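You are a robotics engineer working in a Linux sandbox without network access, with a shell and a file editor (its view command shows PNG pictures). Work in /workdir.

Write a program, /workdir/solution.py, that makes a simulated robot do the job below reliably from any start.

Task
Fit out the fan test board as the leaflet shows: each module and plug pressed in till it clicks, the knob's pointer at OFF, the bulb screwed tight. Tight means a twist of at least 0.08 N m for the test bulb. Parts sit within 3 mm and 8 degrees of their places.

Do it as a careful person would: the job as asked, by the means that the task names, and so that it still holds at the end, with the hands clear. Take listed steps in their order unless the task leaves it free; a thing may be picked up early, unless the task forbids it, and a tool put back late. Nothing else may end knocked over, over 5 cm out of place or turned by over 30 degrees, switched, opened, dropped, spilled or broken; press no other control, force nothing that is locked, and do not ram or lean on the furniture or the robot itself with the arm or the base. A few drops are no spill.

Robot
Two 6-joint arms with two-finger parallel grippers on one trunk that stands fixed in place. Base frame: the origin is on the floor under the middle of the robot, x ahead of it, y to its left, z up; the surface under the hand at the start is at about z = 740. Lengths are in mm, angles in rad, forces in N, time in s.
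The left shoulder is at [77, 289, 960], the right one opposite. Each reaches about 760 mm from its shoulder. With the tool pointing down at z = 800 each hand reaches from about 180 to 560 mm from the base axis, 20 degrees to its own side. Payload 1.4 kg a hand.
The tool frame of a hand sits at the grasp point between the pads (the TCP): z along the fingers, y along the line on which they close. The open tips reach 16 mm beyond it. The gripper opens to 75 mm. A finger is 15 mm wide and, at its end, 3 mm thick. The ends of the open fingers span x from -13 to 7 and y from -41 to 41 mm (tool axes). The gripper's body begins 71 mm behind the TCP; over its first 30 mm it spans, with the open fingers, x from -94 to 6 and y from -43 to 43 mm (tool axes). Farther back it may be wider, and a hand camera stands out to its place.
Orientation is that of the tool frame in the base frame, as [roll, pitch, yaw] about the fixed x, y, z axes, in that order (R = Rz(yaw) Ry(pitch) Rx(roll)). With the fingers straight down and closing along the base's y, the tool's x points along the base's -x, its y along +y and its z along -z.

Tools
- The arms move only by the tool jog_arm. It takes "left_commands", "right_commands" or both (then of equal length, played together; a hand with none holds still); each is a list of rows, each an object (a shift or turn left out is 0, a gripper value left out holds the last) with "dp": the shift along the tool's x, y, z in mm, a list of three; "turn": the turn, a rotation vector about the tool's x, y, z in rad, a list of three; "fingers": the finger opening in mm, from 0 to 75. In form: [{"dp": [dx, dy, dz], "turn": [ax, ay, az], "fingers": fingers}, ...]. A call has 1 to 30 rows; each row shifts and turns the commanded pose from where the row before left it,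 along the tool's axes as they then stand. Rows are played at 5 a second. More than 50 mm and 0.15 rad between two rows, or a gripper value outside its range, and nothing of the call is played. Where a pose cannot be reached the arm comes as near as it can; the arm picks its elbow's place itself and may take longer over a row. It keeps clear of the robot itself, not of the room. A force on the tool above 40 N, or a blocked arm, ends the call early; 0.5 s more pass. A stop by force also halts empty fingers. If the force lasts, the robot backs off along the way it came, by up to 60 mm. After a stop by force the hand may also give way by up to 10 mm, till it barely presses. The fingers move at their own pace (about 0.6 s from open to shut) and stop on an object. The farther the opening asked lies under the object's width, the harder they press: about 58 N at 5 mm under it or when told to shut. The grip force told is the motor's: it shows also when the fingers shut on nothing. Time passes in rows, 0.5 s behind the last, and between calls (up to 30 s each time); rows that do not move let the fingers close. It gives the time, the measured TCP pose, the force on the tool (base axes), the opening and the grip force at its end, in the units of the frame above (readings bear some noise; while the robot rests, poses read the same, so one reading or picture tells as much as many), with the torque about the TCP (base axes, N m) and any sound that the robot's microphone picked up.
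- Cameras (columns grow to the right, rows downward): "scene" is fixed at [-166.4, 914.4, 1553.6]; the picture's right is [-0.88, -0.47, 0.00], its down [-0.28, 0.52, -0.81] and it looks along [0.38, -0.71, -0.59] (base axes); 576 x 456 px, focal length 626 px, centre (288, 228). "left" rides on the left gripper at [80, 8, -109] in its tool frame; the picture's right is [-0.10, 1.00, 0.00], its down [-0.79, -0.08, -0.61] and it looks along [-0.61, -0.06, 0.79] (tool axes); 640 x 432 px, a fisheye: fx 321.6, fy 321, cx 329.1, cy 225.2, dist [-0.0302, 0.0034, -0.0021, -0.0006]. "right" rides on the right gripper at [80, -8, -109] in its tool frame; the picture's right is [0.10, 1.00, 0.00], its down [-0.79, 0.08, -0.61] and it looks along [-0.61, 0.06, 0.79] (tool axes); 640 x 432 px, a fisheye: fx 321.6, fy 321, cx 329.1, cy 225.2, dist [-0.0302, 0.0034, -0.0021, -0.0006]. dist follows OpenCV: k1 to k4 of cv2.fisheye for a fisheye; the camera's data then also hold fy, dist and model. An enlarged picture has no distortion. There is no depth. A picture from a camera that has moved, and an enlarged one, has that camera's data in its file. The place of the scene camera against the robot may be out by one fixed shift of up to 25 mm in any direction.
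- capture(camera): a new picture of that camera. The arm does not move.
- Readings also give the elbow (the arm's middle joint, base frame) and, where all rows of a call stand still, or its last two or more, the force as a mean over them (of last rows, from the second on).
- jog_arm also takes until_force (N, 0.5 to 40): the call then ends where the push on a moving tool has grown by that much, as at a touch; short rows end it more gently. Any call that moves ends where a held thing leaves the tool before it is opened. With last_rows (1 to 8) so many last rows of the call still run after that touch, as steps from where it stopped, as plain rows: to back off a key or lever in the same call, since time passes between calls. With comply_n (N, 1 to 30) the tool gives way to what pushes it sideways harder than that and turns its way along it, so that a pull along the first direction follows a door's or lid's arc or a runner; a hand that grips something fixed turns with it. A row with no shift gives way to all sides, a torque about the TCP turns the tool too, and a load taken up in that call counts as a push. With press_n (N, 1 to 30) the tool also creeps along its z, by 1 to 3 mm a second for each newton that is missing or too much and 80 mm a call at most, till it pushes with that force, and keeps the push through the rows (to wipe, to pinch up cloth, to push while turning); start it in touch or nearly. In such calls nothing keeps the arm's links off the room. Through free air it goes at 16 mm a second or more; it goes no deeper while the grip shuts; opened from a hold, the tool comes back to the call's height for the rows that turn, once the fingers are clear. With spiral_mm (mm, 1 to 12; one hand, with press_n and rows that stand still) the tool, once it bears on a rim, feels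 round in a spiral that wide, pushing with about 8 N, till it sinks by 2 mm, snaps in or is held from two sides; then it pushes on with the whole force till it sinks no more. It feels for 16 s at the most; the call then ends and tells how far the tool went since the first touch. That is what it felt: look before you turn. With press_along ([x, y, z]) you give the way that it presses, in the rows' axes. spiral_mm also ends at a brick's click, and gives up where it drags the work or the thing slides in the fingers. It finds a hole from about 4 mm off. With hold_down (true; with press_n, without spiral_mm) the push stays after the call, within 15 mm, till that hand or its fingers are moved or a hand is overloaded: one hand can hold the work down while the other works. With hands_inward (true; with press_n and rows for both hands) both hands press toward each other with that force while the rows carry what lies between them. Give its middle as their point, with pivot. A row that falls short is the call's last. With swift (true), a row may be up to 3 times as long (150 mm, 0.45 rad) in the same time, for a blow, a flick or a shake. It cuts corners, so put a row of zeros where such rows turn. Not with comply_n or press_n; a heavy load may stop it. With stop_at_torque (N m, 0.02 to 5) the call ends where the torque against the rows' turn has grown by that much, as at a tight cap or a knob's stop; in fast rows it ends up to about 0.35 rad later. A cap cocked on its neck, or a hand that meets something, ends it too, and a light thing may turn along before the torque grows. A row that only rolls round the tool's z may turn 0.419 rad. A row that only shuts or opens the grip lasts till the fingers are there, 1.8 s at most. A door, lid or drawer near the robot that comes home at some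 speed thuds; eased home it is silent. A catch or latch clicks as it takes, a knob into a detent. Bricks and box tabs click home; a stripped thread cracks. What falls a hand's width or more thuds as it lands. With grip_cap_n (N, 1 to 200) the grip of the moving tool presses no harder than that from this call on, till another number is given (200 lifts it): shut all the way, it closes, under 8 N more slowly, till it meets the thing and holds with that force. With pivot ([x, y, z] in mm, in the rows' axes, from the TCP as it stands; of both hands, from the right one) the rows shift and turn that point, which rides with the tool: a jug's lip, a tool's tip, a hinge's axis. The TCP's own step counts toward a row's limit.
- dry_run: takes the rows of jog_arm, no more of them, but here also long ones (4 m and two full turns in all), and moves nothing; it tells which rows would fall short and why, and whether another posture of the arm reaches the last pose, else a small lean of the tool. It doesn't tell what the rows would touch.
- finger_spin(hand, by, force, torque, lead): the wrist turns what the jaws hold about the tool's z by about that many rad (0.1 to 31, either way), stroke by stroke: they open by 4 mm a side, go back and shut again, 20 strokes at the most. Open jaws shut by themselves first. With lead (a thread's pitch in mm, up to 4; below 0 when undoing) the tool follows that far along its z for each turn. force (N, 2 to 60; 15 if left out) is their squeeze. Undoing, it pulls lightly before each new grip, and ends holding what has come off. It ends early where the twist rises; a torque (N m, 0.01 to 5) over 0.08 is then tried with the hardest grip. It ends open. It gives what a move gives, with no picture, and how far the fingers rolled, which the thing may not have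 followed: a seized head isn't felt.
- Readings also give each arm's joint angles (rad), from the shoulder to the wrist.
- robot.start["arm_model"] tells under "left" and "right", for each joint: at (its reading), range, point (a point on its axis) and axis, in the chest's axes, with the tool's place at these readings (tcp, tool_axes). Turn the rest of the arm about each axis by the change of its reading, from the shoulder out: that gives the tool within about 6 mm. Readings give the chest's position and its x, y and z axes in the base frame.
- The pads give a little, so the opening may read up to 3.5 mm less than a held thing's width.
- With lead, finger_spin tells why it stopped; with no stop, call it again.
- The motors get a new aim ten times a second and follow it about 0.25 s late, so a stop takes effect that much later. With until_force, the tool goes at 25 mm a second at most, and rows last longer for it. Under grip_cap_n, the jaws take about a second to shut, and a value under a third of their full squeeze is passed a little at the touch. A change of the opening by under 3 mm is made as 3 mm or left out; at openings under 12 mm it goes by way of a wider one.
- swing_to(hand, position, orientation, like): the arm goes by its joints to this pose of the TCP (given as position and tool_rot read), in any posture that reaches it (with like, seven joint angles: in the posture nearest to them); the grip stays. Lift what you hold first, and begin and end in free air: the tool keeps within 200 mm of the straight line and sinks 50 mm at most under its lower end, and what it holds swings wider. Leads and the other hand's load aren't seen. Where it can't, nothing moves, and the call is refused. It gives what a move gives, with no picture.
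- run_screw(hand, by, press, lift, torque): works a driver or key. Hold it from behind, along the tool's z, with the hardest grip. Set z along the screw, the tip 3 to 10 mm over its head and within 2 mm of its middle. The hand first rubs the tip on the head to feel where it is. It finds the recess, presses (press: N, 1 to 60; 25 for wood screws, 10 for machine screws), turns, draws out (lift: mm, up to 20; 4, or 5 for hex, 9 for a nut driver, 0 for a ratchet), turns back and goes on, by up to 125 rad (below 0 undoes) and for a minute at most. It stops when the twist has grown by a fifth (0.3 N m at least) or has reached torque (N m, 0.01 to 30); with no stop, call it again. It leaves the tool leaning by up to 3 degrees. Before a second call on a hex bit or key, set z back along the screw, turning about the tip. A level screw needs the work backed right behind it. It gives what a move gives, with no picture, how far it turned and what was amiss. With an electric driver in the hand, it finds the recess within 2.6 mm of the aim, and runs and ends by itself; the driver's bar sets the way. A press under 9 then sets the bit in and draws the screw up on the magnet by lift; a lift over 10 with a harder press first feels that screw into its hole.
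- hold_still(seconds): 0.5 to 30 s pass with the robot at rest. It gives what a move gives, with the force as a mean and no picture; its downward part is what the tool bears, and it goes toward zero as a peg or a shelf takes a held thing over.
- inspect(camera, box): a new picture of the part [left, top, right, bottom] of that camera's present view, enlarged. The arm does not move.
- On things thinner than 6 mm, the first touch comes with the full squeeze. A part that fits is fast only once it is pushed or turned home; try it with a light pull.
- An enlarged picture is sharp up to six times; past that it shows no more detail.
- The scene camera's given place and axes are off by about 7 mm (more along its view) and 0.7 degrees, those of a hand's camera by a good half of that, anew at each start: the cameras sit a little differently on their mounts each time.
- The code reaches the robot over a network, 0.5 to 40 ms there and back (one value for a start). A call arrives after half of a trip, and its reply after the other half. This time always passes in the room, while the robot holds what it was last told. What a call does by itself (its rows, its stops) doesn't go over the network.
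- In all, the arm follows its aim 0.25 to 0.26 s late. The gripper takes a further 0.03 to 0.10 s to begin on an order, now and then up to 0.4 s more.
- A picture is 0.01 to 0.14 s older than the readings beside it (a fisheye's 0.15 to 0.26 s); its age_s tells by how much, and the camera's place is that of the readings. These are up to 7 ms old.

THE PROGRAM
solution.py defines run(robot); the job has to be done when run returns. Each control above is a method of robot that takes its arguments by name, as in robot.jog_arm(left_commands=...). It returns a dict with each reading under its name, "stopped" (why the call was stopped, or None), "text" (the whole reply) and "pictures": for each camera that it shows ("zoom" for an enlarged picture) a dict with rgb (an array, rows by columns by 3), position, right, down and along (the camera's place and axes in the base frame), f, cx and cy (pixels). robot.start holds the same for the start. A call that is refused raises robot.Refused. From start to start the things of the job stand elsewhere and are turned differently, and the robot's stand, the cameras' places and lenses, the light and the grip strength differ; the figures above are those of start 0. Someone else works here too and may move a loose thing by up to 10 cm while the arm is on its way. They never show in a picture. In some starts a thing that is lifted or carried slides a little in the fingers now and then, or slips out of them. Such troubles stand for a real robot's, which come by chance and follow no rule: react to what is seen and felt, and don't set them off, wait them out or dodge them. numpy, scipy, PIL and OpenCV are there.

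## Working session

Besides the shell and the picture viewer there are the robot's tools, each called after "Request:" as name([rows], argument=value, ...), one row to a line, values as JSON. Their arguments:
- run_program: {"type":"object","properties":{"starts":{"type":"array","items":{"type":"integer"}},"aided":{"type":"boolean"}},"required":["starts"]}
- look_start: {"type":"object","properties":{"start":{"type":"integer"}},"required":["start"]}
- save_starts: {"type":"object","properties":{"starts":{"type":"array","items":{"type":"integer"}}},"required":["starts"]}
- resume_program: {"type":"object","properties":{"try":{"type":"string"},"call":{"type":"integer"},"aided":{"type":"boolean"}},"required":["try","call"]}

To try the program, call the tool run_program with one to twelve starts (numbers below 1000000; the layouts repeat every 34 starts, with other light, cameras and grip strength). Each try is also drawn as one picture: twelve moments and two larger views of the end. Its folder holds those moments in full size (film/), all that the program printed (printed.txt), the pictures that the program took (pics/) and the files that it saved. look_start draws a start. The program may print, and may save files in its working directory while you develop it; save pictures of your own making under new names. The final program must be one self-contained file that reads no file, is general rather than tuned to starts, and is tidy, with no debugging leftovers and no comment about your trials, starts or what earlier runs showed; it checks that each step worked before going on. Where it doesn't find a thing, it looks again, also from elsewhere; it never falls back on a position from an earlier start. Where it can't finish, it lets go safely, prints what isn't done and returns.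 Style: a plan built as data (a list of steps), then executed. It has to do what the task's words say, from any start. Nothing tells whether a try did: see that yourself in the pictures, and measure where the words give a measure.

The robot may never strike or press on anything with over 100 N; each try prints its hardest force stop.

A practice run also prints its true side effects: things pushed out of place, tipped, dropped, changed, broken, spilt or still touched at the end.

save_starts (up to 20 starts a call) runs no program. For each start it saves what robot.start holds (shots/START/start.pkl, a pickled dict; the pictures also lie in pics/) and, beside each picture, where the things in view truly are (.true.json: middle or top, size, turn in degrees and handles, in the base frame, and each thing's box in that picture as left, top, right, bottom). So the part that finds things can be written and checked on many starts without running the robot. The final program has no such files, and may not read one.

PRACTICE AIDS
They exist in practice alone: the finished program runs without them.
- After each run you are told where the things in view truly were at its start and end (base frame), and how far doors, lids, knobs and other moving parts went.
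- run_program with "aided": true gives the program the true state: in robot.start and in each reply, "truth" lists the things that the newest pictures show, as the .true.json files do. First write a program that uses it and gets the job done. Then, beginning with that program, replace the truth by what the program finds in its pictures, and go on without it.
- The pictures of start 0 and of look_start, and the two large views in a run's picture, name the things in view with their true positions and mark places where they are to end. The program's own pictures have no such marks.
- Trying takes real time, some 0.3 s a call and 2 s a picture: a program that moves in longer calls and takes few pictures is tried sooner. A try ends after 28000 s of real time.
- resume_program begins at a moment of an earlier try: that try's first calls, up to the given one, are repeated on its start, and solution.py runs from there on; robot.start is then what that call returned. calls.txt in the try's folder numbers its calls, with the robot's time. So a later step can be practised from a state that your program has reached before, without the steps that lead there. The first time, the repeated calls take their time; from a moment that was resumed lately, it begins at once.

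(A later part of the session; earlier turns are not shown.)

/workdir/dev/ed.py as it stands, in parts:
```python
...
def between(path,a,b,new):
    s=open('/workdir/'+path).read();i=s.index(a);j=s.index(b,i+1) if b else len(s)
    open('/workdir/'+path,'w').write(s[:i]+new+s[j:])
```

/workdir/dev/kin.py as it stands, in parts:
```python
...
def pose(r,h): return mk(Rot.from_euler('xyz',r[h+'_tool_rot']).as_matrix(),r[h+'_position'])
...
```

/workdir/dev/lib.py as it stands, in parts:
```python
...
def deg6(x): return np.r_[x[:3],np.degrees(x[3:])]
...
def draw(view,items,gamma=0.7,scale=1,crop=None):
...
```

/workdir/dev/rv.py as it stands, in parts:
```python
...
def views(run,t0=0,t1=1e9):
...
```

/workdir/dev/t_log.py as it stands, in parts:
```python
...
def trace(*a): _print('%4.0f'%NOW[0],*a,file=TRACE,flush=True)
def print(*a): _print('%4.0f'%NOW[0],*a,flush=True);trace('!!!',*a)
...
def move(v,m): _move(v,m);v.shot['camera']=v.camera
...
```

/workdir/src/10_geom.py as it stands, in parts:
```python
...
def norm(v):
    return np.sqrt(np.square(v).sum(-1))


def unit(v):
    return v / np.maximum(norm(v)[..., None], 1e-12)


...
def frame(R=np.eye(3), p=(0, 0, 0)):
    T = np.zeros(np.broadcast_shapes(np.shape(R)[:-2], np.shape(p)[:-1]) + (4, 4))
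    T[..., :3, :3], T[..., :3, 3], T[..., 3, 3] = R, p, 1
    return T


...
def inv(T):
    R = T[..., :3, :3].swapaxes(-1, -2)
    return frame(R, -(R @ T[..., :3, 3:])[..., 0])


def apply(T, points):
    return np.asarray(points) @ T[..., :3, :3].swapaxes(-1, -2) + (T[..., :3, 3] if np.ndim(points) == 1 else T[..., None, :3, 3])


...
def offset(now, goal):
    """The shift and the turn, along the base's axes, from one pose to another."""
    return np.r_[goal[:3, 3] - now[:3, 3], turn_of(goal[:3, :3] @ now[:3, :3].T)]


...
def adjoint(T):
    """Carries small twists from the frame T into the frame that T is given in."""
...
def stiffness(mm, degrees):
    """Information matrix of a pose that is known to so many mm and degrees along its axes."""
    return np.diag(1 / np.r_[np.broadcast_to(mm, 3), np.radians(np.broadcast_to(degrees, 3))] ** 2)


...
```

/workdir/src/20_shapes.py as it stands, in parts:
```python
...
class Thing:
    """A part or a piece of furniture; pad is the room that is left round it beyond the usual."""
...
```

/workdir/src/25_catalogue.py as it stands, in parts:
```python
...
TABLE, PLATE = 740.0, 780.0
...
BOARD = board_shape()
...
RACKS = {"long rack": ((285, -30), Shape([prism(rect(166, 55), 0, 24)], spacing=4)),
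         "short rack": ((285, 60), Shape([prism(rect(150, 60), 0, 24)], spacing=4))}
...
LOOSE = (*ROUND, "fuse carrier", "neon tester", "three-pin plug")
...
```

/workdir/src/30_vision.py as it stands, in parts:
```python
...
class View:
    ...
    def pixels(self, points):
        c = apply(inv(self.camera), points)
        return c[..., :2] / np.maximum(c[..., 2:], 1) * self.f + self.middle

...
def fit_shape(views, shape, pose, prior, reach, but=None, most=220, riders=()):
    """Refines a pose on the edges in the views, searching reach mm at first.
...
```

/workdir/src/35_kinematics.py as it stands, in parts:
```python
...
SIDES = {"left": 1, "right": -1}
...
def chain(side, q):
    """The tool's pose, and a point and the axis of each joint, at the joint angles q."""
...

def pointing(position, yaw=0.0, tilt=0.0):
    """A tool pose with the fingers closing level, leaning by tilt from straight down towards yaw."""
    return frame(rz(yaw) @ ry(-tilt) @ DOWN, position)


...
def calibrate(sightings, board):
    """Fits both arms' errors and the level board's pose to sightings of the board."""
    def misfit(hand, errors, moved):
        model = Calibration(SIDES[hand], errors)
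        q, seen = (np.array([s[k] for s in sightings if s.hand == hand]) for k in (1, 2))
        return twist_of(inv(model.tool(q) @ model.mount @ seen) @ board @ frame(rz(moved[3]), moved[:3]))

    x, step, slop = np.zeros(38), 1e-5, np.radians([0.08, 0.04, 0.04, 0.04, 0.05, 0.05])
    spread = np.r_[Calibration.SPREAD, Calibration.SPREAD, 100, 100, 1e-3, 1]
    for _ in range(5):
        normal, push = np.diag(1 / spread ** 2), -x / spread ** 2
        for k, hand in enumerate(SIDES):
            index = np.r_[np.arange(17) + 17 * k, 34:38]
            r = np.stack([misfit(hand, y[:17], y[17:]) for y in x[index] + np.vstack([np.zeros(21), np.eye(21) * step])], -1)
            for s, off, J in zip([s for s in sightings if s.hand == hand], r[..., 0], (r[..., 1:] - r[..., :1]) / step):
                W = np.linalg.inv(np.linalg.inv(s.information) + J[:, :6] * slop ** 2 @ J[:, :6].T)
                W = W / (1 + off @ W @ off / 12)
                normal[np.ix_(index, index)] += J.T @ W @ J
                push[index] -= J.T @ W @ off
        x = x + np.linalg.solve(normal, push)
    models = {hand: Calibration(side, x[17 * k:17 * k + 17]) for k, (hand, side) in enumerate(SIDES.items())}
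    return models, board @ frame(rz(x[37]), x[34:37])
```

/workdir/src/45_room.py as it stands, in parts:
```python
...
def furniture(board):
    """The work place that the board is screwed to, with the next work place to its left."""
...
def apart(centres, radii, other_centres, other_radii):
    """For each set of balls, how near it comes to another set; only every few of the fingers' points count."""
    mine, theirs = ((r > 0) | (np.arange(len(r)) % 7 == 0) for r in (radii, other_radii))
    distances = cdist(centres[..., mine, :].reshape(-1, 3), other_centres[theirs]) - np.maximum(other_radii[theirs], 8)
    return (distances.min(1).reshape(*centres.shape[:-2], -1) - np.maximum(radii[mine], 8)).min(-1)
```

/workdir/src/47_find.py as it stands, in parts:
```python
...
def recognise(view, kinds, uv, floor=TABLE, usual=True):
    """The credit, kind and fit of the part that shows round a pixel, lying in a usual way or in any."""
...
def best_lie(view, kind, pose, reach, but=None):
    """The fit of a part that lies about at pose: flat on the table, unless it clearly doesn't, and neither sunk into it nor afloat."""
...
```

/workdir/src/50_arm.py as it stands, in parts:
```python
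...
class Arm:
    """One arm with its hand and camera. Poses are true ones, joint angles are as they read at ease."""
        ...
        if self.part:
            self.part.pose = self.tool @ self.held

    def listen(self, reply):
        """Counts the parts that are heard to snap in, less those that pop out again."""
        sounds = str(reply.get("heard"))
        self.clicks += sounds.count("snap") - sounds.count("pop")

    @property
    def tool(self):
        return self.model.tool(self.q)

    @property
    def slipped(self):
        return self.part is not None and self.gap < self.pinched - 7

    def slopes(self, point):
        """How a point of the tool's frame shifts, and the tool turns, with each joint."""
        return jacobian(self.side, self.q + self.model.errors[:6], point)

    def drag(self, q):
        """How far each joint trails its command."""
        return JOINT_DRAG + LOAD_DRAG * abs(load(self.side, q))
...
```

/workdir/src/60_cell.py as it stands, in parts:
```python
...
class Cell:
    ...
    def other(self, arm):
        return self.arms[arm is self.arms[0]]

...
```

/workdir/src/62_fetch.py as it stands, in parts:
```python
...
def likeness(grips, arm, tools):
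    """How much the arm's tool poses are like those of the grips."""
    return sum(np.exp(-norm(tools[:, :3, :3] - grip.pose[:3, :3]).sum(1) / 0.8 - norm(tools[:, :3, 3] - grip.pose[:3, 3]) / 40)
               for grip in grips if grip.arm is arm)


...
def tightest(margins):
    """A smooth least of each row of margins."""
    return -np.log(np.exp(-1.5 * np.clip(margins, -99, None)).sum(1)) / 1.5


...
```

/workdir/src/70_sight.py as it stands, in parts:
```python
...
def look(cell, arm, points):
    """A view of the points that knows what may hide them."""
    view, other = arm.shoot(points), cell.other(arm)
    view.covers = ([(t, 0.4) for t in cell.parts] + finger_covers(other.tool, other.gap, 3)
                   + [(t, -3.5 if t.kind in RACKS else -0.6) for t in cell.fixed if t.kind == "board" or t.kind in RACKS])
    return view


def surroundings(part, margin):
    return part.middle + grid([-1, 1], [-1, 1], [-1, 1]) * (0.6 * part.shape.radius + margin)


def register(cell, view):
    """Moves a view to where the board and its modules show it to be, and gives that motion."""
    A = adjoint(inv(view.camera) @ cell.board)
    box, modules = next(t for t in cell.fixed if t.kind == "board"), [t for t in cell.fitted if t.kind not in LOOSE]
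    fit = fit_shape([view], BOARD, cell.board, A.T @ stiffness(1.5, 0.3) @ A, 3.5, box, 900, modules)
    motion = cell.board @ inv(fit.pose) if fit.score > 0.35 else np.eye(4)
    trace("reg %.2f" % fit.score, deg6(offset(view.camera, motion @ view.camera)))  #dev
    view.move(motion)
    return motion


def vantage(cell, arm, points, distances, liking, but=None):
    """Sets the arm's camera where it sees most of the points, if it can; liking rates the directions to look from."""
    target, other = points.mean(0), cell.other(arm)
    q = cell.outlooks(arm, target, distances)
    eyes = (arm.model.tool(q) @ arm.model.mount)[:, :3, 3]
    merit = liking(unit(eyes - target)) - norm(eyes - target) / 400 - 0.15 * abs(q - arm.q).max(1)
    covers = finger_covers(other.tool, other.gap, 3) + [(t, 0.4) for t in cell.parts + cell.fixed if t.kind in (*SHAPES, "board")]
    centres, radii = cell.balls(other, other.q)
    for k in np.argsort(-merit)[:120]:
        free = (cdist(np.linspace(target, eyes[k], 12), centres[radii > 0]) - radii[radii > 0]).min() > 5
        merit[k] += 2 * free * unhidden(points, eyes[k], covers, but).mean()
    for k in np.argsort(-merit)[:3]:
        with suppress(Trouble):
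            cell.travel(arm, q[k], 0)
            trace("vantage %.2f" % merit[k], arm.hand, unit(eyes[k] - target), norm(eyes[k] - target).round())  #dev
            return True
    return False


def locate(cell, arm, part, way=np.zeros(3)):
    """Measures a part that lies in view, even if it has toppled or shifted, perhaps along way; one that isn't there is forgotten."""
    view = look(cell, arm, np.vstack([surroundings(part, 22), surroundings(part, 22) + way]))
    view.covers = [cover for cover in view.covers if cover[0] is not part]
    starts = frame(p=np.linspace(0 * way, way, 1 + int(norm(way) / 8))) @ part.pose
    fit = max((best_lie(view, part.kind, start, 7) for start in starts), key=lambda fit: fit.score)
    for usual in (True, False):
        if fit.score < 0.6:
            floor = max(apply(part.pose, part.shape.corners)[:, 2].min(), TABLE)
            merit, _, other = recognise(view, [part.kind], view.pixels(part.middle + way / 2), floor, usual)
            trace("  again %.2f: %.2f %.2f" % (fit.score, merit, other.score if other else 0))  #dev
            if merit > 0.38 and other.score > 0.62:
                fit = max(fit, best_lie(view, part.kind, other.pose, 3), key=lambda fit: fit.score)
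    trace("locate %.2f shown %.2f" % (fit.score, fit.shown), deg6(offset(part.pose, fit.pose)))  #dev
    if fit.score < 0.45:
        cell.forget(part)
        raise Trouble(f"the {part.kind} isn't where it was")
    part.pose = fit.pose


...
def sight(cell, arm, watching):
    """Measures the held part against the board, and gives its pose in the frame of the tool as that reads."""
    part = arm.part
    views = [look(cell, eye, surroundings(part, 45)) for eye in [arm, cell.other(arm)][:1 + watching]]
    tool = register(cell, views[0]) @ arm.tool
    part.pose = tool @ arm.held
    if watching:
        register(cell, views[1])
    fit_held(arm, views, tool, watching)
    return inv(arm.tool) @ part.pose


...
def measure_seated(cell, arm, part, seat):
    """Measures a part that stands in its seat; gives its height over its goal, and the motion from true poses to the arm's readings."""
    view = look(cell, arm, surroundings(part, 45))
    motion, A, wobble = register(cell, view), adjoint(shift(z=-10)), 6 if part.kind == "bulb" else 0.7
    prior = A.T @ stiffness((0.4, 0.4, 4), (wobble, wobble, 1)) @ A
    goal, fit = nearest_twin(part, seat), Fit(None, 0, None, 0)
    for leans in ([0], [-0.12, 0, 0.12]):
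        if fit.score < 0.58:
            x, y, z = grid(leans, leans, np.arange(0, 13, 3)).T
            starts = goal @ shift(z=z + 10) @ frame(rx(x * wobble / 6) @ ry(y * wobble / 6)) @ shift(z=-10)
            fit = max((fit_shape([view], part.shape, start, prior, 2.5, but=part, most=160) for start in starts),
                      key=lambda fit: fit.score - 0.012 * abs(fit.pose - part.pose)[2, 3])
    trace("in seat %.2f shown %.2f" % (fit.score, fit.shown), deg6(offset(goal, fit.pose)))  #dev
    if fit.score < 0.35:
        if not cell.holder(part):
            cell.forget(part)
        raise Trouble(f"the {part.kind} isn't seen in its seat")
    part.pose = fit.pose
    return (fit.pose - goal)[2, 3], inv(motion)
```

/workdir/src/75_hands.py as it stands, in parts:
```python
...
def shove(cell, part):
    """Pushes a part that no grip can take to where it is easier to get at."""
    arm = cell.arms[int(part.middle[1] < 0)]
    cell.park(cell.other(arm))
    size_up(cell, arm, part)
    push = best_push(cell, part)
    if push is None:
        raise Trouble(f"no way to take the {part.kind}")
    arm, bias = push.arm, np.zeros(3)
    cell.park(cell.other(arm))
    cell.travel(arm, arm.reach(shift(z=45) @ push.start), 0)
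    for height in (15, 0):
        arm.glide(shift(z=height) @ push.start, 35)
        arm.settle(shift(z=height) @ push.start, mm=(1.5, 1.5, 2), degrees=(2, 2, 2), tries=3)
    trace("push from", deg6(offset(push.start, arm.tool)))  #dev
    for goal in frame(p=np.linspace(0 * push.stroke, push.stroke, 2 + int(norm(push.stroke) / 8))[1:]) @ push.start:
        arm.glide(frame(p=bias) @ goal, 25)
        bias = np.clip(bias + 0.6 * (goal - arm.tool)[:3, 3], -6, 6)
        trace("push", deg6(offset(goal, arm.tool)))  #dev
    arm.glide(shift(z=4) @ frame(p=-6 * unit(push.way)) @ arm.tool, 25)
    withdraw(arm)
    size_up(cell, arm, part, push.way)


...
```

```bash
cd /workdir; cat src/55_grasp.py src/62_fetch.py src/65_plan.py
```

```text
# ---------------------------------------------------------------- ways to hold a part

Grasps = namedtuple("Grasps", "tools widths costs bearings")
WIDE = 70
CAP_HOLDS = [(23.6, 5), (25.0, 5), (26.4, 5), (10, 4)]

# For each kind: the (height, finger depth) pairs at which it may be held, the firmest first, and the y of its side faces.
HOLDS = {"bulb holder": ([(37, 7), (37, 5), (21.5, 3)], 0), "bulb": ([(50.5, 8), (50.5, 5), (26, 6)], 0),
         "fuse carrier": ([(24, 6), (24, 2.5)], 0), "knob": ([(11.5, 7), (12, 4)], 0),
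         "capacitor": ([(43, 6), (43, 3.5), (33, 5), (21, 5)], 0), "neon tester": ([(28, 7), (28, 3.5)], 0),
         "three-pin plug": ([(29, 7), (29, 4)], -6)}


@cache
def grasps(kind):
    """Tool poses in the part's frame, ordered by the bearing of the fingers' line, with widths and costs."""
    shape, (holds, side_y) = SHAPES[kind], HOLDS.get(kind, (CAP_HOLDS, 0))
    count = 24 if kind in ROUND or kind == "bulb holder" else 4
    bearing, tilt, choice = grid(np.arange(count) * 2 * np.pi / count, np.radians(np.arange(-172.5, 181, 7.5)), range(len(holds))).T
    height, depth = np.array(holds)[choice.astype(int)].T
    across = rz(bearing)[..., 1]
    line = np.arange(-45, 45.1, 0.5)
    centres = np.c_[np.zeros_like(height), side_y * across[:, 0] ** 2, height]
    lines = {tuple(key) for key in np.c_[centres, across]}
    spans = {key: line[shape.distance(key[:3] + np.outer(line, key[3:])) < 0.05][[0, -1]] for key in lines}
    low, high = np.array([spans[tuple(key)] for key in np.c_[centres, across]]).T
    tools = pointing(centres + across * (low + high)[:, None] / 2, bearing, tilt) @ shift(z=depth - 16)
    free = clearance(*hand_balls(tools, high - low + 5, 1), [Thing(kind, np.eye(4))], 3) > 0
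    useful = (abs(tilt) < 1.2) | (np.round(np.degrees(tilt) / 7.5) % 2 == 0)
    widths = np.where(free & useful & (high - low < 74.5), high - low, np.inf)
    return Grasps(tools, widths, 0.12 * choice + 0.5 * (depth < 4) + 1.5 * (widths > WIDE), count)


def steady(part):
    """Poses over the origin in which a part may be set down for a new grip."""
    poses = np.array(rests(part.kind))
    upright = (poses[:, 2, 2] > 0.99) & (part.kind not in ("fuse carrier", "capacitor"))
    sideways = (abs(poses[:, 2, 2]) < 0.6) & (part.pose[2, 2] < 0.9 or not upright.any())
    if part.kind in ROUND:
        poses[sideways] = poses[sideways] @ frame(rz(heading(poses[sideways, 2, :2]) - heading(part.pose[2, :2])))
    return poses[upright | sideways]


# ---------------------------------------------------------------- grips for parts that lie far off or hemmed in

# The tool's pose in the part's frame, the way by which the hand comes and goes, and the tool's pose in the room when the grip was chosen.
Grip = namedtuple("Grip", "cost arm tool width back pose")
# How well it can be made, the tool's first pose and its stroke, and the shift of the part.
Push = namedtuple("Push", "merit arm start stroke way")
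FETCH = 10.0


def spare(*q):
    """How far each joint stays from its limits in all of these postures."""
    return np.minimum(np.subtract(q, JOINT_LOW), JOINT_HIGH - q).min(0)


def way_up(tools):
    """The steepest way up that runs along the pads."""
    return unit(UP - tools[..., :3, 1] * tools[..., 2:3, 1])


@cache
def surface(shape):
    """Points spread over a shape, with their normals."""
    near = np.vstack([grid(*[np.arange(a + 0.4, b, 2.6) for a, b in zip(shape.low, shape.high)]), shape.corners])
    found = []
    for hull in shape.hulls:
        depth = near @ hull[:, :3].T - hull[:, 3]
        normals, depth = hull[depth.argmax(1), :3], depth.max(1)
        points = near - normals * depth[:, None]
        found.append(np.c_[points, normals][(depth > -2.4) & (depth < 0.3) & (shape.distance(points) > -0.15)])
    found = np.vstack(found)
    found = np.float32(found[np.unique((found / np.repeat([2.4, 1], 3)).round(), axis=0, return_index=True)[1]])
    return found[:, :3], found[:, 3:]


def pinch(part, tools):
    """For each tool pose: how far aside the part lies between the pads, its width there, and how well they would hold it, in mm."""
    points, normals = surface(part.shape)
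    back = np.float32(inv(tools) @ part.pose)
    x, y, z = (back[:, k, :3] @ points.T + back[:, k, 3:] for k in range(3))
    facing = back[:, 1, :3] @ normals.T
    inside = np.minimum(np.minimum(16 - z, 6.5 - x), 0.73 * (x + 6.5 + 0.93 * (16 - z)))
    ends, depths, places = [], [], []
    for sign in (1, -1):
        end = np.where(inside > -1.5, sign * y, -99).max(1)
        firm = np.minimum(np.minimum(inside, z + 18), np.minimum(40 * (sign * facing - 0.84), 2 * (sign * y - end[:, None]) + 7)).clip(None, 4.5)
        weights = np.maximum(firm - firm.max(1, keepdims=True) + 1, 0)
        ends.append(end)
        depths.append(firm.max(1))
        places.append(np.c_[(weights * x).sum(1), (weights * z).sum(1)] / weights.sum(1)[:, None])
    width = ends[0] + ends[1]
    return (ends[0] - ends[1]) / 2, width, np.minimum(np.minimum(*depths), 9 - 18 * norm(places[0] - places[1]) / np.maximum(width, 8))


def evolve(rng, rate, seeds, spread):
    """Breeds from the seeds the one that rates highest."""
    merits = np.concatenate([rate(batch) for batch in np.array_split(seeds, 1 + len(seeds) // 1500)])
    for generation in range(8):
        best = np.argsort(-merits)[:60]
        young = np.repeat(seeds[best], 12, 0)
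        young = young + rng.normal(size=young.shape) * spread * 0.75 ** generation
        seeds, merits = np.vstack([seeds[best], young]), np.r_[merits[best], rate(young)]
    return seeds[merits.argmax()], merits.max()


def likeness(grips, arm, tools):
    """How much the arm's tool poses are like those of the grips."""
    return sum(np.exp(-norm(tools[:, :3, :3] - grip.pose[:3, :3]).sum(1) / 0.8 - norm(tools[:, :3, 3] - grip.pose[:3, 3]) / 40)
               for grip in grips if grip.arm is arm)


def slanted(x, tips, depth):
    """Tool poses with a point of the fingers, so deep beyond the TCP, at the tips; x holds the yaw, the lean and the spin."""
    return frame(rz(x[:, 0]) @ ry(-x[:, 1]) @ DOWN @ rz(x[:, 2]), tips) @ shift(z=-depth)


def slants(cell, arm, part, count):
    """Yaws, leans and spins, drawn by lot, in which the arm might reach for the part."""
    return np.c_[cell.rng.normal(heading(part.middle - [60, 300 * arm.side, 0]), 0.8, count), cell.rng.uniform(0, 1.25, count), cell.rng.normal(0, 1, count)]


def tightest(margins):
    """A smooth least of each row of margins."""
    return -np.log(np.exp(-1.5 * np.clip(margins, -99, None)).sum(1)) / 1.5


def fetch_grip(cell, part, things, ready=None):
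    """The grip, in any direction, that has the widest margins in hold, room and reach; by preference like one that is made ready."""
    def poses(x):
        return slanted(x[:, 3:], part.middle + x[:, :3], 12)

    def rate(arm, x):
        tools, merits = poses(x), np.full(len(x), -np.inf)
        index = np.flatnonzero(np.isfinite(arm.model.joints(tools)).all(1))
        aside, width, hold = pinch(part, tools[index])
        tools = tools[index] @ shift(y=aside.clip(-40, 40))
        q, above = arm.model.joints(np.array([tools, frame(p=45 * way_up(tools)) @ tools]))
        good = (spare(q, above).min(1) > 0) & (hold > -8)
        if good.any():
            centres, radii = arm_balls(arm.model, q[good], width[good] + 5)
            fingers = clearance(centres[:, radii == 0], 0, things, 8)
            body = clearance(centres[:, radii > 0], radii[radii > 0], things + [part], 12)
            margins = np.c_[hold[good] - 2, fingers, 0.6 * (body - 1), 60 * spare(q, above)[good].min(1), (72 - width[good]) / 2]
            merits[index[good]] = (tightest(margins) - 0.4 * tools[good, 2, 1] ** 2 - 0.8 * likeness(cell.shunned, arm, tools[good])
                                   + 0.5 * (likeness([ready] * bool(ready), arm, tools[good]) - bool(ready)))
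        return merits

    grips = []
    for arm in cell.arms:
        seeds = np.c_[apply(part.pose, cell.rng.choice(surface(part.shape)[0], 9000)) - part.middle, slants(cell, arm, part, 9000)]
        if ready:
            yaw, lean, spin = Rotation.from_matrix(ready.pose[:3, :3] @ DOWN @ rx(1e-4)).as_euler("ZYZ")
            seeds[:1000] = cell.rng.normal([*(apply(ready.pose, [0, 0, 12]) - part.middle), yaw + np.pi, lean, np.pi - spin], [2] * 3 + [0.03] * 3, (1000, 6))
        x, merit = evolve(cell.rng, partial(rate, arm), seeds, np.array([4, 4, 3, 0.15, 0.1, 0.15]))
        aside, width, _ = pinch(part, poses(x[None]))
        tool = poses(x[None])[0] @ shift(y=aside[0])
        grips.append(Grip(FETCH - merit - 0.5 * bool(ready), arm, inv(part.pose) @ tool, width[0], way_up(tool), tool))
    return min(grips, key=lambda grip: grip.cost)


def push_along(cell, arm, part, way):
    """The best push of a part by the shift way, with the arm's shut fingers."""
    def poses(x):
        return slanted(x[:, 3:], part.middle + x[:, :3] @ axes, 16)

    def strokes(x):
        return way + np.outer(rear - x[:, 0], axes[0])

    def rate(x):
        tools, merits = poses(x), np.full(len(x), -np.inf)
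        ends = frame(p=strokes(x)) @ tools
        q = arm.model.joints(np.array([shift(z=45) @ tools, shift(z=15) @ tools, tools, frame(p=strokes(x) / 2) @ tools, ends]))
        good = spare(*q).min(1) > 0
        if good.any():
            centres, radii = arm_balls(arm.model, q[:, good], np.zeros((5, good.sum())))
            room, behind = clearance(centres[2:], radii, cell.around(part), 8).min(0), clearance(centres[:3], radii, [part], 8).min(0)
            met = apply(inv(part.pose), part.middle + np.c_[np.zeros(good.sum()), x[good, 1:3]] @ axes)
            margins = np.c_[room + 1, behind - 3, -2.5 - part.shape.distance(met), 60 * spare(*q)[good].min(1)]
            merits[good] = tightest(margins) - 0.1 * abs(x[good, 1]) + 0.03 * x[good, 0]
        return merits

    axes = np.array([unit(way), np.cross(UP, unit(way)), UP])
    rear = ((apply(part.pose, part.shape.corners) - part.middle) @ axes[0]).min()
    seeds = np.c_[cell.rng.uniform([rear - 25, -8, -8], [rear, 8, 15], (3000, 3)), slants(cell, arm, part, 3000)]
    x, merit = evolve(cell.rng, rate, seeds, np.array([4, 3, 3, 0.15, 0.1, 0.15]))
    return Push(merit - 0.03 * rear, arm, poses(x[None])[0], strokes(x[None])[0], way)


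def best_push(cell, part):
    """The push that leaves a part where it is easiest to take, or None."""
    options, things = [], [t for t in cell.around(part) if t.kind != "table"]
    for way in unit(at(circle(1, n=12), 0)) @ cell.board[:3, :3].T:
        room = clearance(apply(frame(p=np.outer(np.arange(0, 61, 5), way)) @ part.pose, part.shape.corners), 0, things, 6)
        length = 5 * (np.r_[room > min(room[0] - 1, 5), False].argmin() - 1)
        if length >= 20 and on_table(cell.board, part.middle + length * way, -30):
            push = max((push_along(cell, arm, part, length * way) for arm in cell.arms), key=lambda push: push.merit)
            trace("push", way.round(1), length, push.arm.hand, "%.1f" % push.merit, desc(push.start))  #dev
            if push.merit > 0:
                cost = fetch_grip(cell, Thing(part.kind, frame(p=push.way) @ part.pose), cell.around(part)).cost
                trace("   then %.1f" % (FETCH - cost))  #dev
                options.append((cost - 0.5 * min(push.merit, 2), push))
    return min(options, key=lambda option: option[0], default=(0, None))[1]


# ---------------------------------------------------------------- choosing grips

Seat = namedtuple("Seat", "pose depth")
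REGRIP, HAND_OVER = 3.0, 3.5


def slant_costs(tools):
    return 0.9 * np.arccos(np.clip(-tools[..., 2, 2], -1, 1)) ** 2 + 4 * tools[..., 2, 1] ** 2


def grip_costs(things, arm, tools, widths, depth=0, slack=0.0):
    """How awkward it is for the arm to come straight down to each of the tool poses: on the table, or so deep into a seat."""
    costs = np.full(tools.shape[:-2], np.inf)
    index = np.nonzero(((tools[..., 2, 2] < -0.31) & (abs(tools[..., 2, 1]) < 0.36) | (slack > 0)) & np.isfinite(widths))
    q, above = arm.model.joints(np.array([tools[index], shift(z=depth + 22 if depth else 45) @ tools[index]]))
    left = spare(q, above)
    good = left.min(1) > 0.04 - 0.012 * slack
    index, q, left = tuple(k[good] for k in index), q[good], left[good]
    for chunk in np.array_split(np.arange(len(q)), 1 + len(q) // 1500):
        where = tuple(k[chunk] for k in index)
        gaps = np.minimum(np.broadcast_to(widths, costs.shape)[where] + (4 if depth else 8), 78)
        centres, radii = arm_balls(arm.model, q[chunk], gaps)
        fingers = clearance(centres[:, radii == 0], 0, things, 8)
        sideways = clearance(centres[:, radii == 0] + 5 * UP, 0, things, 8)
        body = clearance(centres[:, radii > 0], radii[radii > 0], things, 20)
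        cost = (slant_costs(tools[where]) + 0.6 * np.exp(-left[chunk] / 0.15).sum(1) + 1.5 * np.exp(-sideways / 2.5)
                + 1.2 * np.exp(-body / 7) + 2.5 * (depth > 0) * np.maximum(0.95 - q[chunk, 2], 0))
        costs[where] = np.where((fingers + slack > 1.5) & (body + slack > 3), cost, np.inf)
    return costs


def twins(part, seat):
    """The part's poses in its seat that look alike."""
    return seat.pose @ frame(rz(np.linspace(0, 2 * np.pi, LOOKS[part.kind][1] or 24, endpoint=False)))


def nearest_twin(part, seat):
    return max(twins(part, seat), key=lambda goal: goal[:3, 0] @ part.pose[:3, 0])


def in_seat(part, seat):
    off = offset(nearest_twin(part, seat), part.pose)
    return norm(off[:2]) < 5 and off[2] < seat.depth - 2 and norm(off[3:]) < 0.3


def seatings(cell, arm, seat):
    """The held part's poses in its seat, and what each costs in the grip that it is in."""
    goals = twins(arm.part, seat)
    return goals, grip_costs(cell.around(arm.part), arm, goals @ inv(arm.held), arm.gap, seat.depth, 2.5)


def free_spots(cell, part):
    """A few places on the table, spread out, with room for a part and the fingers."""
    places = apply(cell.board, at(grid(np.arange(-300, 301, 15), np.arange(-225, 60, 15)), TABLE - PLATE + 16))
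    room = clearance(places[:, None], part.shape.radius, [t for t in cell.around(part) if t.kind != "table"], 45)
    merit = np.where(room > 6, room - 0.25 * np.maximum(abs(places[:, 0] - 390) - 50, 0) - 0.06 * abs(places[:, 1]), -np.inf)
    chosen = []
    while len(chosen) < 5 and np.isfinite(merit.max()):
        chosen.append(places[merit.argmax()] * [1, 1, 0] + TABLE * UP)
        merit[norm(places[:, :2] - chosen[-1][:2]) < 70] = -np.inf
    return np.array(chosen)


def meeting(cell, giver, grip):
    """A pose in the air at which the other hand can take the held part with that grip, or None."""
    poses = frame(Rotation.from_quat(cell.rng.normal(size=(12000, 4))).as_matrix(), cell.rng.uniform([290, -80, 865], [420, 80, 950], (12000, 3)))
    costs, joints = 0.004 * poses[:, 2, 3], []
    for arm, tool in ((giver, inv(giver.held)), (grip.arm, grip.tool)):
        joints.append(arm.model.joints(np.array([poses @ tool, poses @ tool @ shift(z=-45)])))
        costs = costs + np.exp(-spare(*joints[-1]) / 0.25).sum(1) + 0.3 * (poses @ tool)[:, 2, 2]
    for k in np.argsort(costs)[:min(60, np.isfinite(costs).sum())]:
        (mine, radii), (theirs, _) = (arm_balls(arm.model, q[:, k], np.full(2, 60)) for arm, q in zip((giver, grip.arm), joints))
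        links = len(LINK_RADII)
        if (clearance(np.r_[mine, theirs], radii, cell.around(giver.part)).min() > 22
                and min(apart(a, radii, b[0, -links:], radii[-links:]).min() for a, b in ((mine, theirs), (theirs, mine))) > 25):
            return poses[k]
    return None


class Prospects:
    """What it costs to get a part into its seat from each way of holding it: at once, by the other hand, or by way of the table."""

    def __init__(self, cell, part, seat):
        self.cell, self.part, self.seat, self.things = cell, part, seat, cell.around(part)
        self.tools, self.widths, self.costs, bearings = grasps(part.kind)
        self.seated = np.array([grip_costs(self.things, arm, seat.pose @ self.tools, self.widths, seat.depth) for arm in cell.arms])
        order = LOOKS[part.kind][1] or bearings
        self.ends = np.tile(self.seated.reshape(2, order, -1).min(1), order)

    def grip(self, totals):
        a, g = np.unravel_index(totals.argmin(), totals.shape)
        return Grip(totals[a, g], self.cell.arms[a], self.tools[g], self.widths[g], UP, self.part.pose @ self.tools[g])

    def screwing_grip(self):
        """The grip on the seated part from which a hand can best turn it clockwise."""
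        costs = (self.seated + 3 * self.costs).reshape(2, 24, -1)
        strokes = [np.max([np.roll(costs, k, 1) for k in range(rows)], 0) + 0.6 * (6 - rows) for rows in (3, 4, 5, 6)]
        return self.grip(np.min(strokes, 0).reshape(2, -1))

    def takers(self, giver):
        """The grips in which the other hand would best seat the part."""
        taker = self.cell.other(giver)
        costs = np.where(self.widths < WIDE, self.ends[self.cell.arms.index(taker)] + self.costs, np.inf)
        best = np.argsort(costs)[:min(40, np.isfinite(costs).sum())]
        return [Grip(costs[g] + HAND_OVER, taker, self.tools[g], self.widths[g], None, None) for g in best]

    def handing(self, giver, tools, widths):
        """What a hand-over costs from each of the giver's grips (columns) to each of the taker's, as far as that is worth knowing."""
        takers = self.takers(giver)
        costs = np.full((len(takers) + 1, len(tools)), np.inf)
        for row, grip in zip(costs, takers):
            open_ = np.isfinite(widths) & ((costs.min(0) > grip.cost + 0.3) | (len(tools) == 1))
            room = hands_apart(tools[open_], widths[open_], grip.tool, grip.width)
            row[open_] = np.where(room > 4, grip.cost + 2 * np.exp((4 - room) / 3), np.inf)
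        return costs

    def onward(self, wanted):
        """What it costs to seat the part without setting it down, from the wanted grips."""
        costs = self.ends.copy()
        for row, arm, these in zip(costs, self.cell.arms, wanted & (self.ends > HAND_OVER + 1)):
            row[these] = np.minimum(row[these], self.handing(arm, self.tools[these], self.widths[these]).min(0))
        return costs

    def on_table(self, places, costs):
        """Adds what it costs to hold the part at each of the places, which lie alike, for the most promising grips."""
        totals = np.full((len(places),) + costs.shape, np.inf, np.float32)
        for a, arm in enumerate(self.cell.arms):
            promise = costs[a] + slant_costs(places[0] @ self.tools) + 0 * self.widths.clip(0, 99)
            best = np.argsort(promise)[:min(40, np.isfinite(promise).sum())]
            totals[:, a, best] = costs[a, best] + grip_costs(self.things, arm, places[:, None] @ self.tools[best], self.widths[best])
        return totals

    @cached_property
    def stands(self):
        return np.array([frame(rz(np.arange(12) * np.pi / 6), spot) for spot in free_spots(self.cell, self.part)]).reshape(-1, 4, 4)

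    @cached_property
    def places(self):
        """For each way in which the part may be set down: poses on the table, and what it costs to go on from them."""
        places, stands = [], self.stands
        for rest in steady(self.part) if len(stands) else ():
            tools = rest @ self.tools
            level = (slant_costs(tools) < 1.1) & (abs(tools[:, 2, 1]) < 0.15) & np.isfinite(self.widths)
            costs = np.where(level, self.onward(level & (rest[2, 2] < 0.9)) + self.costs, np.inf)
            places.append((stands @ rest, REGRIP + np.minimum(self.on_table(stands @ rest, costs).min((1, 2)), 13 - 3 * rest[2, 2])))
        return places

    def best_grip(self, seating, ready=None):
        """The best grip on the part where it lies, by preference like one that is made ready. Without seating, it is only to be moved."""
        tools, totals = self.part.pose @ self.tools, np.full(self.ends.shape, np.inf)
        picks = np.array([self.costs + grip_costs(self.things, arm, tools, self.widths) + 2 * likeness(self.cell.shunned, arm, tools)
                          - likeness([ready] * bool(ready), arm, tools) for arm in self.cell.arms])
        if seating:
            totals = picks + self.ends
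        if totals.min() > REGRIP + 1.2 and picks.min() < 6:
            if seating:
                totals = picks + self.onward(picks < picks.min() + 3)
            if totals.min() > HAND_OVER + 3.5 or self.part.pose[2, 2] > 0.9:
                for poses, left in self.places:
                    totals = np.minimum(totals, (self.on_table(poses, picks) + left[:, None, None]).min(0))
        if np.isfinite(totals.min()):
            return self.grip(totals)._replace(cost=picks.flat[totals.argmin()])
        return fetch_grip(self.cell, self.part, self.things, ready)

    def best_place(self, arm):
        """The cost and the pose of the best place to set the held part down; as a last resort, leaning as it does now."""
        options, R, shape = [(np.inf, None)], self.part.pose[:3, :3], self.part.shape
        leaning = frame(R, -np.r_[R[:2] @ shape.centre, (shape.corners @ R[2]).min()])
        for poses, left in self.places + [(self.stands @ leaning, 11)] * bool(self.places):
            costs = left + grip_costs(self.things, arm, poses @ inv(arm.held), arm.gap, 0, 2.5)
            options.append((costs.min(), poses[costs.argmin()]))
        return min(options, key=lambda option: option[0])

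    def best_meeting(self, arm):
        """The cost, the taker's grip and the pose of the best hand-over of the held part."""
        takers, costs = self.takers(arm), self.handing(arm, inv(arm.held)[None], np.array([arm.gap + 1.5]))[:, 0]
        for k in np.argsort(costs)[:min(6, np.isfinite(costs).sum())]:
            pose = meeting(self.cell, arm, takers[k])
            if pose is not None:
                return costs[k], takers[k], pose
        return np.inf, None, None
```

```bash
cd /workdir; cat > dev/_e.py <<'EOF'
from dev.ed import *
sub("src/35_kinematics.py", """                W = np.linalg.inv(np.linalg.inv(s.information) + J[:, :6] * slop ** 2 @ J[:, :6].T)
""", """                loose = J[:, :6] @ np.c_[np.diag(slop), np.radians([0, -1, 2, -1, 0, 0]) * (0.72 / s.q[2]) ** 4]
                W = np.linalg.inv(np.linalg.inv(s.information) + loose @ loose.T)
""")
sub("src/35_kinematics.py", """def pointing(""", """def stretch(q):
    \"\"\"From 0 to 1, how nearly straight the elbow is.\"\"\"
    return np.interp(q[..., 2], [0.5, 0.75, 0.95], [1, 0.55, 0])


def pointing(""")
sub("src/50_arm.py", """    def slopes(self, point):""", """    @property
    def doubt(self):
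        \"\"\"How much farther off things may seem than they are, as a nearly straight arm lies short of its readings.\"\"\"
        points = chain(self.side, self.q)[1]
        return 12 * stretch(self.q) * unit(points[3] - points[1])

    def slopes(self, point):""")
sub("src/65_plan.py", "2.5 * (depth > 0) * np.maximum(0.95 - q[chunk, 2], 0))", "1.1 * stretch(q[chunk]))")
sub("src/62_fetch.py", """            merits[index[good]] = (tightest(margins) - 0.4 * tools[good, 2, 1] ** 2 - 0.8 * likeness(cell.shunned, arm, tools[good])
""", """            merits[index[good]] = (tightest(margins) - 0.4 * tools[good, 2, 1] ** 2 - 0.7 * stretch(q[good]) - 0.8 * likeness(cell.shunned, arm, tools[good])
""")
between("src/70_sight.py", "def register(", "def vantage(", '''def stations(way, step):
    """Shifts from none up to way, about step apart."""
    return frame(p=np.linspace(0 * way, way, 1 + round(norm(way) / step)))


def register(cell, view, doubt):
    """Moves a view to where the board and its modules show it to be, and gives that motion."""
    def attempt(motion):
        view.move(motion)
        A = adjoint(inv(view.camera) @ cell.board)
        fit = fit_shape([view], BOARD, cell.board, A.T @ stiffness(1.5, 0.3) @ A, 3.5, box, 900, modules)
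        view.move(inv(motion))
        return fit.score, cell.board @ inv(fit.pose) @ motion

    box, modules = next(t for t in cell.fixed if t.kind == "board"), [t for t in cell.fitted if t.kind not in LOOSE]
    score, motion = max(map(attempt, stations(-doubt, 5)), key=lambda pair: pair[0])
    motion = motion if score > 0.35 else np.eye(4)
    trace("reg %.2f" % score, deg6(offset(view.camera, motion @ view.camera)))  #dev
    view.move(motion)
    return motion


''')
sub("src/70_sight.py", "- 0.15 * abs(q - arm.q).max(1)\n", "- 0.15 * abs(q - arm.q).max(1) - 0.6 * stretch(q)\n")
sub("src/70_sight.py", """    view = look(cell, arm, np.vstack([surroundings(part, 22), surroundings(part, 22) + way]))
""", """    way = way + arm.doubt
    view = look(cell, arm, np.vstack([surroundings(part, 22), surroundings(part, 22) + way]))
""")
sub("src/70_sight.py", """    starts = frame(p=np.linspace(0 * way, way, 1 + int(norm(way) / 8))) @ part.pose
    fit = max((best_lie(view, part.kind, start, 7) for start in starts), key=lambda fit: fit.score)
""", """    fit = max((best_lie(view, part.kind, start, 7) for start in stations(way, 8) @ part.pose), key=lambda fit: fit.score)
""")
sub("src/70_sight.py", "register(cell, views[0]) @", "register(cell, views[0], arm.doubt) @")
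sub("src/70_sight.py", "register(cell, views[1])", "register(cell, views[1], cell.other(arm).doubt)")
sub("src/70_sight.py", "register(cell, view), adjoint", "register(cell, view, arm.doubt), adjoint")
sub("src/75_hands.py", "frame(p=np.linspace(0 * push.stroke, push.stroke, 2 + int(norm(push.stroke) / 8))[1:]) @ push.start", "stations(push.stroke, 7)[1:] @ push.start")
EOF
python3 -m dev._e; grep -n "register(" src/*.py; cat dev/g1.py | head -40; cat dev/t_go.py
```

```text
src/70_sight.py:20:def register(cell, view, doubt):
src/70_sight.py:115:    tool = register(cell, views[0], arm.doubt) @ arm.tool
src/70_sight.py:118:        register(cell, views[1], cell.other(arm).doubt)
src/70_sight.py:136:    motion, A, wobble = register(cell, view, arm.doubt), adjoint(shift(z=-10)), 6 if part.kind == "bulb" else 0.7
from dev.fake import *
def cell_for(k):
    b,R,F,E,A=pickle.load(open(f'/workdir/tmp/found{k}.pkl','rb'));c=Cell(Fake(k));c.board=b
    for a in c.arms:a.model=Calibration(a.side,E[a.hand])
    c.fixed=furniture(b)+[Thing(n,p,RACKS[n][1]) for n,p in R];c.parts=[Thing(n,p) for n,p in F];return c
def desc(T):
    z=T[:3,2];return '%d@%d%s'%(np.degrees(np.arccos(min(1,-z[2]))),np.degrees(heading(z)) if z[2]>-.999 else np.degrees(heading(-T[:3,0])),'h' if T[2,0]>.05 else '')
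def hold(arm,part,g): arm.part,arm.held,arm.gap=part,inv(g.tool),g.width-1.5
if __name__=='__main__':
  for k in [int(a) for a in sys.argv[1:]]:
    c=cell_for(k);done=[];t=time.time();out=[]
    for s in PLAN:
        t1=time.time();seat=Seat(c.board@shift(s.x,s.y,s.z),s.depth);o=s.kind[:9]+':';easy=True
        part=min((p for p in c.parts if p.kind==s.kind and p not in done),key=lambda p:norm(p.middle-[380,-100,750]))
        for hop in range(6):
            P=Prospects(c,part,seat);arm=c.holder(part)
            if not arm:
                g=P.best_grip(True);arm=g.arm;fetch=g.back is not UP
                o+=' %s%s%.1f[%s w%d]'%('fetch' if fetch else '',arm.hand[0].upper(),FETCH-g.cost if fetch else g.cost,desc(part.pose@g.tool),g.width if g.width<99 else 0)
                if fetch and g.cost>FETCH: o+=' FAIL';easy=False;break
                easy&=not fetch and g.width<WIDE;hold(arm,part,g)
            goals,costs=seatings(c,arm,seat);cs=costs.min()
            ch,g,M=P.best_meeting(arm) if cs>REGRIP+1 else (np.inf,0,0);cp,place=P.best_place(arm) if cs>REGRIP+1 and (ch>HAND_OVER+2.5 or part.pose[2,2]>.9) else (np.inf,0)
            if np.isinf(min(cs,ch,cp)): o+=' STUCK';easy=False;break
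            if cs<=min(ch,cp): o+=' seat%.1f[%s]'%(cs,desc(goals[costs.argmin()]@inv(arm.held)));easy&=cs<3;break
            easy=False
            if ch<cp: o+=' hand%.1f[%s+%s]'%(ch,desc(M@inv(arm.held)),desc(M@g.tool));arm.part=None;hold(g.arm,part,g);part.pose=M
            else: o+=' put%.1f'%cp;arm.part=None;part.pose=place
        for a in c.arms:a.part=None
        part.pose=seat.pose;done.append(part)
        if not easy: out.append(o+' %.0fs'%(time.time()-t1))
    print(k,c.board[:2,3].round(),'%.0fs\n  '%(time.time()-t),'\n   '.join(out))
_perform=perform
def perform(cell,step):
    try: _perform(cell,step)
    except Exception as e:
        import traceback
        print('FAILED',step.kind,repr(e) if isinstance(e,Trouble) else traceback.format_exc())
        for arm in cell.arms:
            if arm.part:
                try: lay_aside(cell,arm)
                except Trouble: raise e
```

```bash
cd /workdir; cat > dev/d12.py <<'EOF'
"""replay locate: RUN t kind"""
from dev.rv import *
np.set_printoptions(precision=1,suppress=True,linewidth=170)
run=sys.argv[1]
for t in map(float,sys.argv[3:]):
    L,V=views(run,t-.6,t+.6);v=V[0];m=v.shot;b=L['board']
    class C: pass
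    c=C();c.parts=[Thing(k,p) for k,p in m['parts']];c.forget=lambda p:None
    fixed=furniture(b)+[Thing(n,p,RACKS[n][1]) for n,p in L['racks']]
    part=min((p for p in c.parts if p.kind==sys.argv[2]),key=lambda p:norm(v.pixels(p.middle)-v.size/2))
    a=C();a.side=SIDES[m['hand']];a.q=m['q'];a.doubt=Arm.doubt.fget(a)
    v.covers=[(t,.4) for t in c.parts]+[(t,-3.5 if t.kind in RACKS else -.6) for t in fixed if t.kind=='board' or t.kind in RACKS]
    import dev.lib as D;D.look=lambda *x:v
    print(t,a.doubt)
    try: locate(c,a,part)
    except Trouble as e: print(e)
EOF
python3 -m dev.d12 032_start17 "fuse carrier" 992 1038 1160; (python3 -m dev.g1 17 6 > tmp/a.txt &  python3 -m dev.g1 1 18 > tmp/b.txt; wait; cat tmp/a.txt tmp/b.txt)
```

```text
992.0 [9.4 2.6 1.7]
  again 0.13: 0.00 0.00
  again 0.13: 0.35 0.47
locate 0.13 shown 0.79 [ 14.5   2.6   0.7   0.1   0.4 -18.4]
the fuse carrier isn't where it was
1038.0 [8.8 2.  2.3]
  again 0.17: 0.39 0.62
  again 0.57: 0.54 0.87
locate 0.57 shown 0.89 [ -10.4  -21.1   -9.5   35.5 -120.   129. ]
1160.0 [6.6 2.8 1.5]
locate 0.74 shown 0.88 [ 3.   3.9  1.4 -0.4  0.2  0.3]
17 [436. -48.] 39s
   three-pin: L0.2[0@66 w48] put3.8 R0.3[0@0 w44] seat0.3[0@-87] 3s
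   fuse carr: fetchR2.2[37@96 w38] put6.2 L1.3[30@89h w38] seat1.1[59@-87] 20s
   capacitor: R0.4[2@-102 w24] put5.9 R1.0[30@-84h w24] seat1.7[59@92] 6s
   capacitor: R1.2[30@72 w23] hand4.8[58@87+46@-97h] seat0.6[37@-102] 4s
6 [480. -17.] 37s
   bulb hold: fetchL2.5[62@-25 w36] seat1.7[61@-46] 6s
   capacitor: L2.0[22@-15 w74] seat0.4[22@0] 0s
   fuse carr: R0.9[14@75h w38] hand4.3[68@94h+44@-41] seat0.4[29@0] 0s
   capacitor: R0.8[30@44 w23] hand4.8[72@93+70@-89] seat0.3[22@-29] 3s
   capacitor: fetchR2.5[16@-1 w24] put8.3 R1.3[31@-75h w23] seat1.6[59@75] 16s
   neon test: fetchR2.5[0@2 w22] put3.6 R0.2[14@-30 w22] seat0.3[14@0] 8s
1 [518. -26.] 24s
   fuse base: fetchL2.4[42@-16 w44] seat0.8[42@-95] 13s
   fuse carr: R2.1[29@-89 w38] hand4.8[51@115+76@-100] seat0.3[22@0] 1s
   three-pin: R0.4[7@-162h w38] put3.6 R0.2[14@-30 w38] seat0.3[14@0] 2s
18 [473.   7.] 20s
   capacitor: L2.4[37@-29 w74] seat0.6[37@-2] 0s
   fan regul: L0.1[0@-65 w44] put3.7 R0.3[0@-30 w44] seat0.2[0@87] 4s
   bulb: R0.4[28@-83h w44] hand4.0[45@87h+71@-45] seat0.3[22@-17] 1s
   fuse carr: R0.8[0@42 w38] hand4.3[38@115h+51@-70] seat0.3[22@-2] 1s
   capacitor: L0.8[4@-54 w24] hand4.2[34@-116h+48@74h] seat0.5[29@12] 4s
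   three-pin: R0.4[14@-124h w38] put3.7 R0.2[7@29 w38] seat0.2[7@87] 3s
```

```bash
cd /workdir; cat >> dev/d12.py <<'EOF'
    if os.environ.get('SHOW'):
        p0=Thing(part.kind,min((p for k,p in m['parts'] if k==part.kind),key=lambda p:norm(p[:3,3]-part.middle)))
        ims=[draw(v,[(part.shape,p0.pose)],crop=420,scale=1)]
        for usual in (True,False):
            merit,_,o=recognise(v,[part.kind],v.pixels(p0.middle+a.doubt/2),TABLE,usual)
            if o:
                P=Thing(part.kind,o.pose);f=best_lie(v,part.kind,o.pose,3);Q=Thing(part.kind,f.pose)
                print(usual,'%.2f'%o.score,P.middle,o.pose[:3,2],apply(o.pose,P.shape.corners)[:,2].min(),'refit %.2f'%f.score,Q.middle,f.pose[:3,2],apply(f.pose,P.shape.corners)[:,2].min())
                ims+=[draw(v,[(part.shape,o.pose)],crop=420),draw(v,[(part.shape,f.pose)],crop=420)]
        print(p0.middle,p0.pose[:3,2]);cv2.imwrite('tmp/m%d.png'%t,np.hstack(ims))
EOF
SHOW=1 python3 -m dev.d12 032_start17 "fuse carrier" 992 1038; python3 -c "
import cv2,numpy as np
a,b=cv2.imread('/workdir/tmp/m992.png'),cv2.imread('/workdir/tmp/m1038.png');w=max(a.shape[1],b.shape[1]);cv2.imwrite('/workdir/tmp/m.png',np.vstack([np.pad(x,((0,0),(0,w-x.shape[1]),(0,0))) for x in (a,b)]))"; grep -n "carrier" src/25_catalogue.py; grep -n -A22 "^def rests" src/*.py
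```

```text
992.0 [9.4 2.6 1.7]
  again 0.13: 0.00 0.00
  again 0.13: 0.35 0.47
locate 0.13 shown 0.79 [ 14.5   2.6   0.7   0.1   0.4 -18.4]
the fuse carrier isn't where it was
False 0.47 [538.6 -80.8 754.7] [-0.9 -0.1  0.5] 737.2024647968171 refit 0.49 [538.3 -80.1 754.4] [-0.9 -0.1  0.5] 736.9914684532744
[543.5 -51.1 747.9] [ 0.3 -1.   0. ]
1038.0 [8.8 2.  2.3]
  again 0.17: 0.39 0.62
  again 0.57: 0.54 0.87
locate 0.57 shown 0.89 [ -10.4  -21.1   -9.5   35.5 -120.   129. ]
True 0.62 [526.5 -58.6 756.3] [0.  0.1 1. ] 739.3707891829232 refit 0.57 [526.7 -58.8 753.4] [-0.  0.  1.] 736.8187904049546
False 0.87 [524.9 -55.6 733.6] [ 0.3 -1.   0. ] 723.3545834440833 refit 0.44 [525.2 -54.9 740.7] [ 0.2 -1.   0. ] 731.6049573689336
[541.6 -54.1 746.5] [ 0.3 -1.  -0. ]
62:    "fuse carrier": Shape([pillow(rect(18, 38), 3.05, 13, 33, 3), blade(-11), blade(11)], spacing=1.2),
84:         "bulb": (WHITE, 0), "fuse carrier": (CREAM, 2), "knob": (BLACK, 1), "capacitor": (WHITE, 2),
88:LOOSE = (*ROUND, "fuse carrier", "neon tester", "three-pin plug")
src/25_catalogue.py:102:def rests(kind, leaning=False):
src/25_catalogue.py-103-    """The poses in which a part can lie on a level top, or else lean on something; upright comes first."""
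src/25_catalogue.py-104-    shape, downs = SHAPES[kind], [-UP]
src/25_catalogue.py-105-    planes = ConvexHull(shape.corners - shape.heart).equations
src/25_catalogue.py-106-    planes = planes[np.argsort(-planes[:, 3])]
src/25_catalogue.py-107-    tipped = [(planes[:, :3] @ R @ (shape.corners - shape.heart).T).max(1) for R in turn(0.12 * unit(grid(*[[-1, 0, 1]] * 3)))]
src/25_catalogue.py-108-    all_round = rz(2.4 * np.arange(600)) @ ry(np.arccos(np.linspace(-1, 1, 600))) @ UP
src/25_catalogue.py-109-    for down in [*planes[np.min(tipped, 0) + planes[:, 3] > -0.02, :3], *all_round[:600 * leaning]]:
src/25_catalogue.py-110-        if (likenesses(kind) @ down @ np.transpose(downs)).max() < (0.955 if leaning else 0.9):
src/25_catalogue.py-111-            downs.append(down)
src/25_catalogue.py-112-    return [stood(shape, R) for R in [np.eye(3)] + [ry(np.pi - math.acos(min(down[2], 1))) @ rz(-heading(down)) for down in downs[1:]]]
src/25_catalogue.py-113-
src/25_catalogue.py-114-
```

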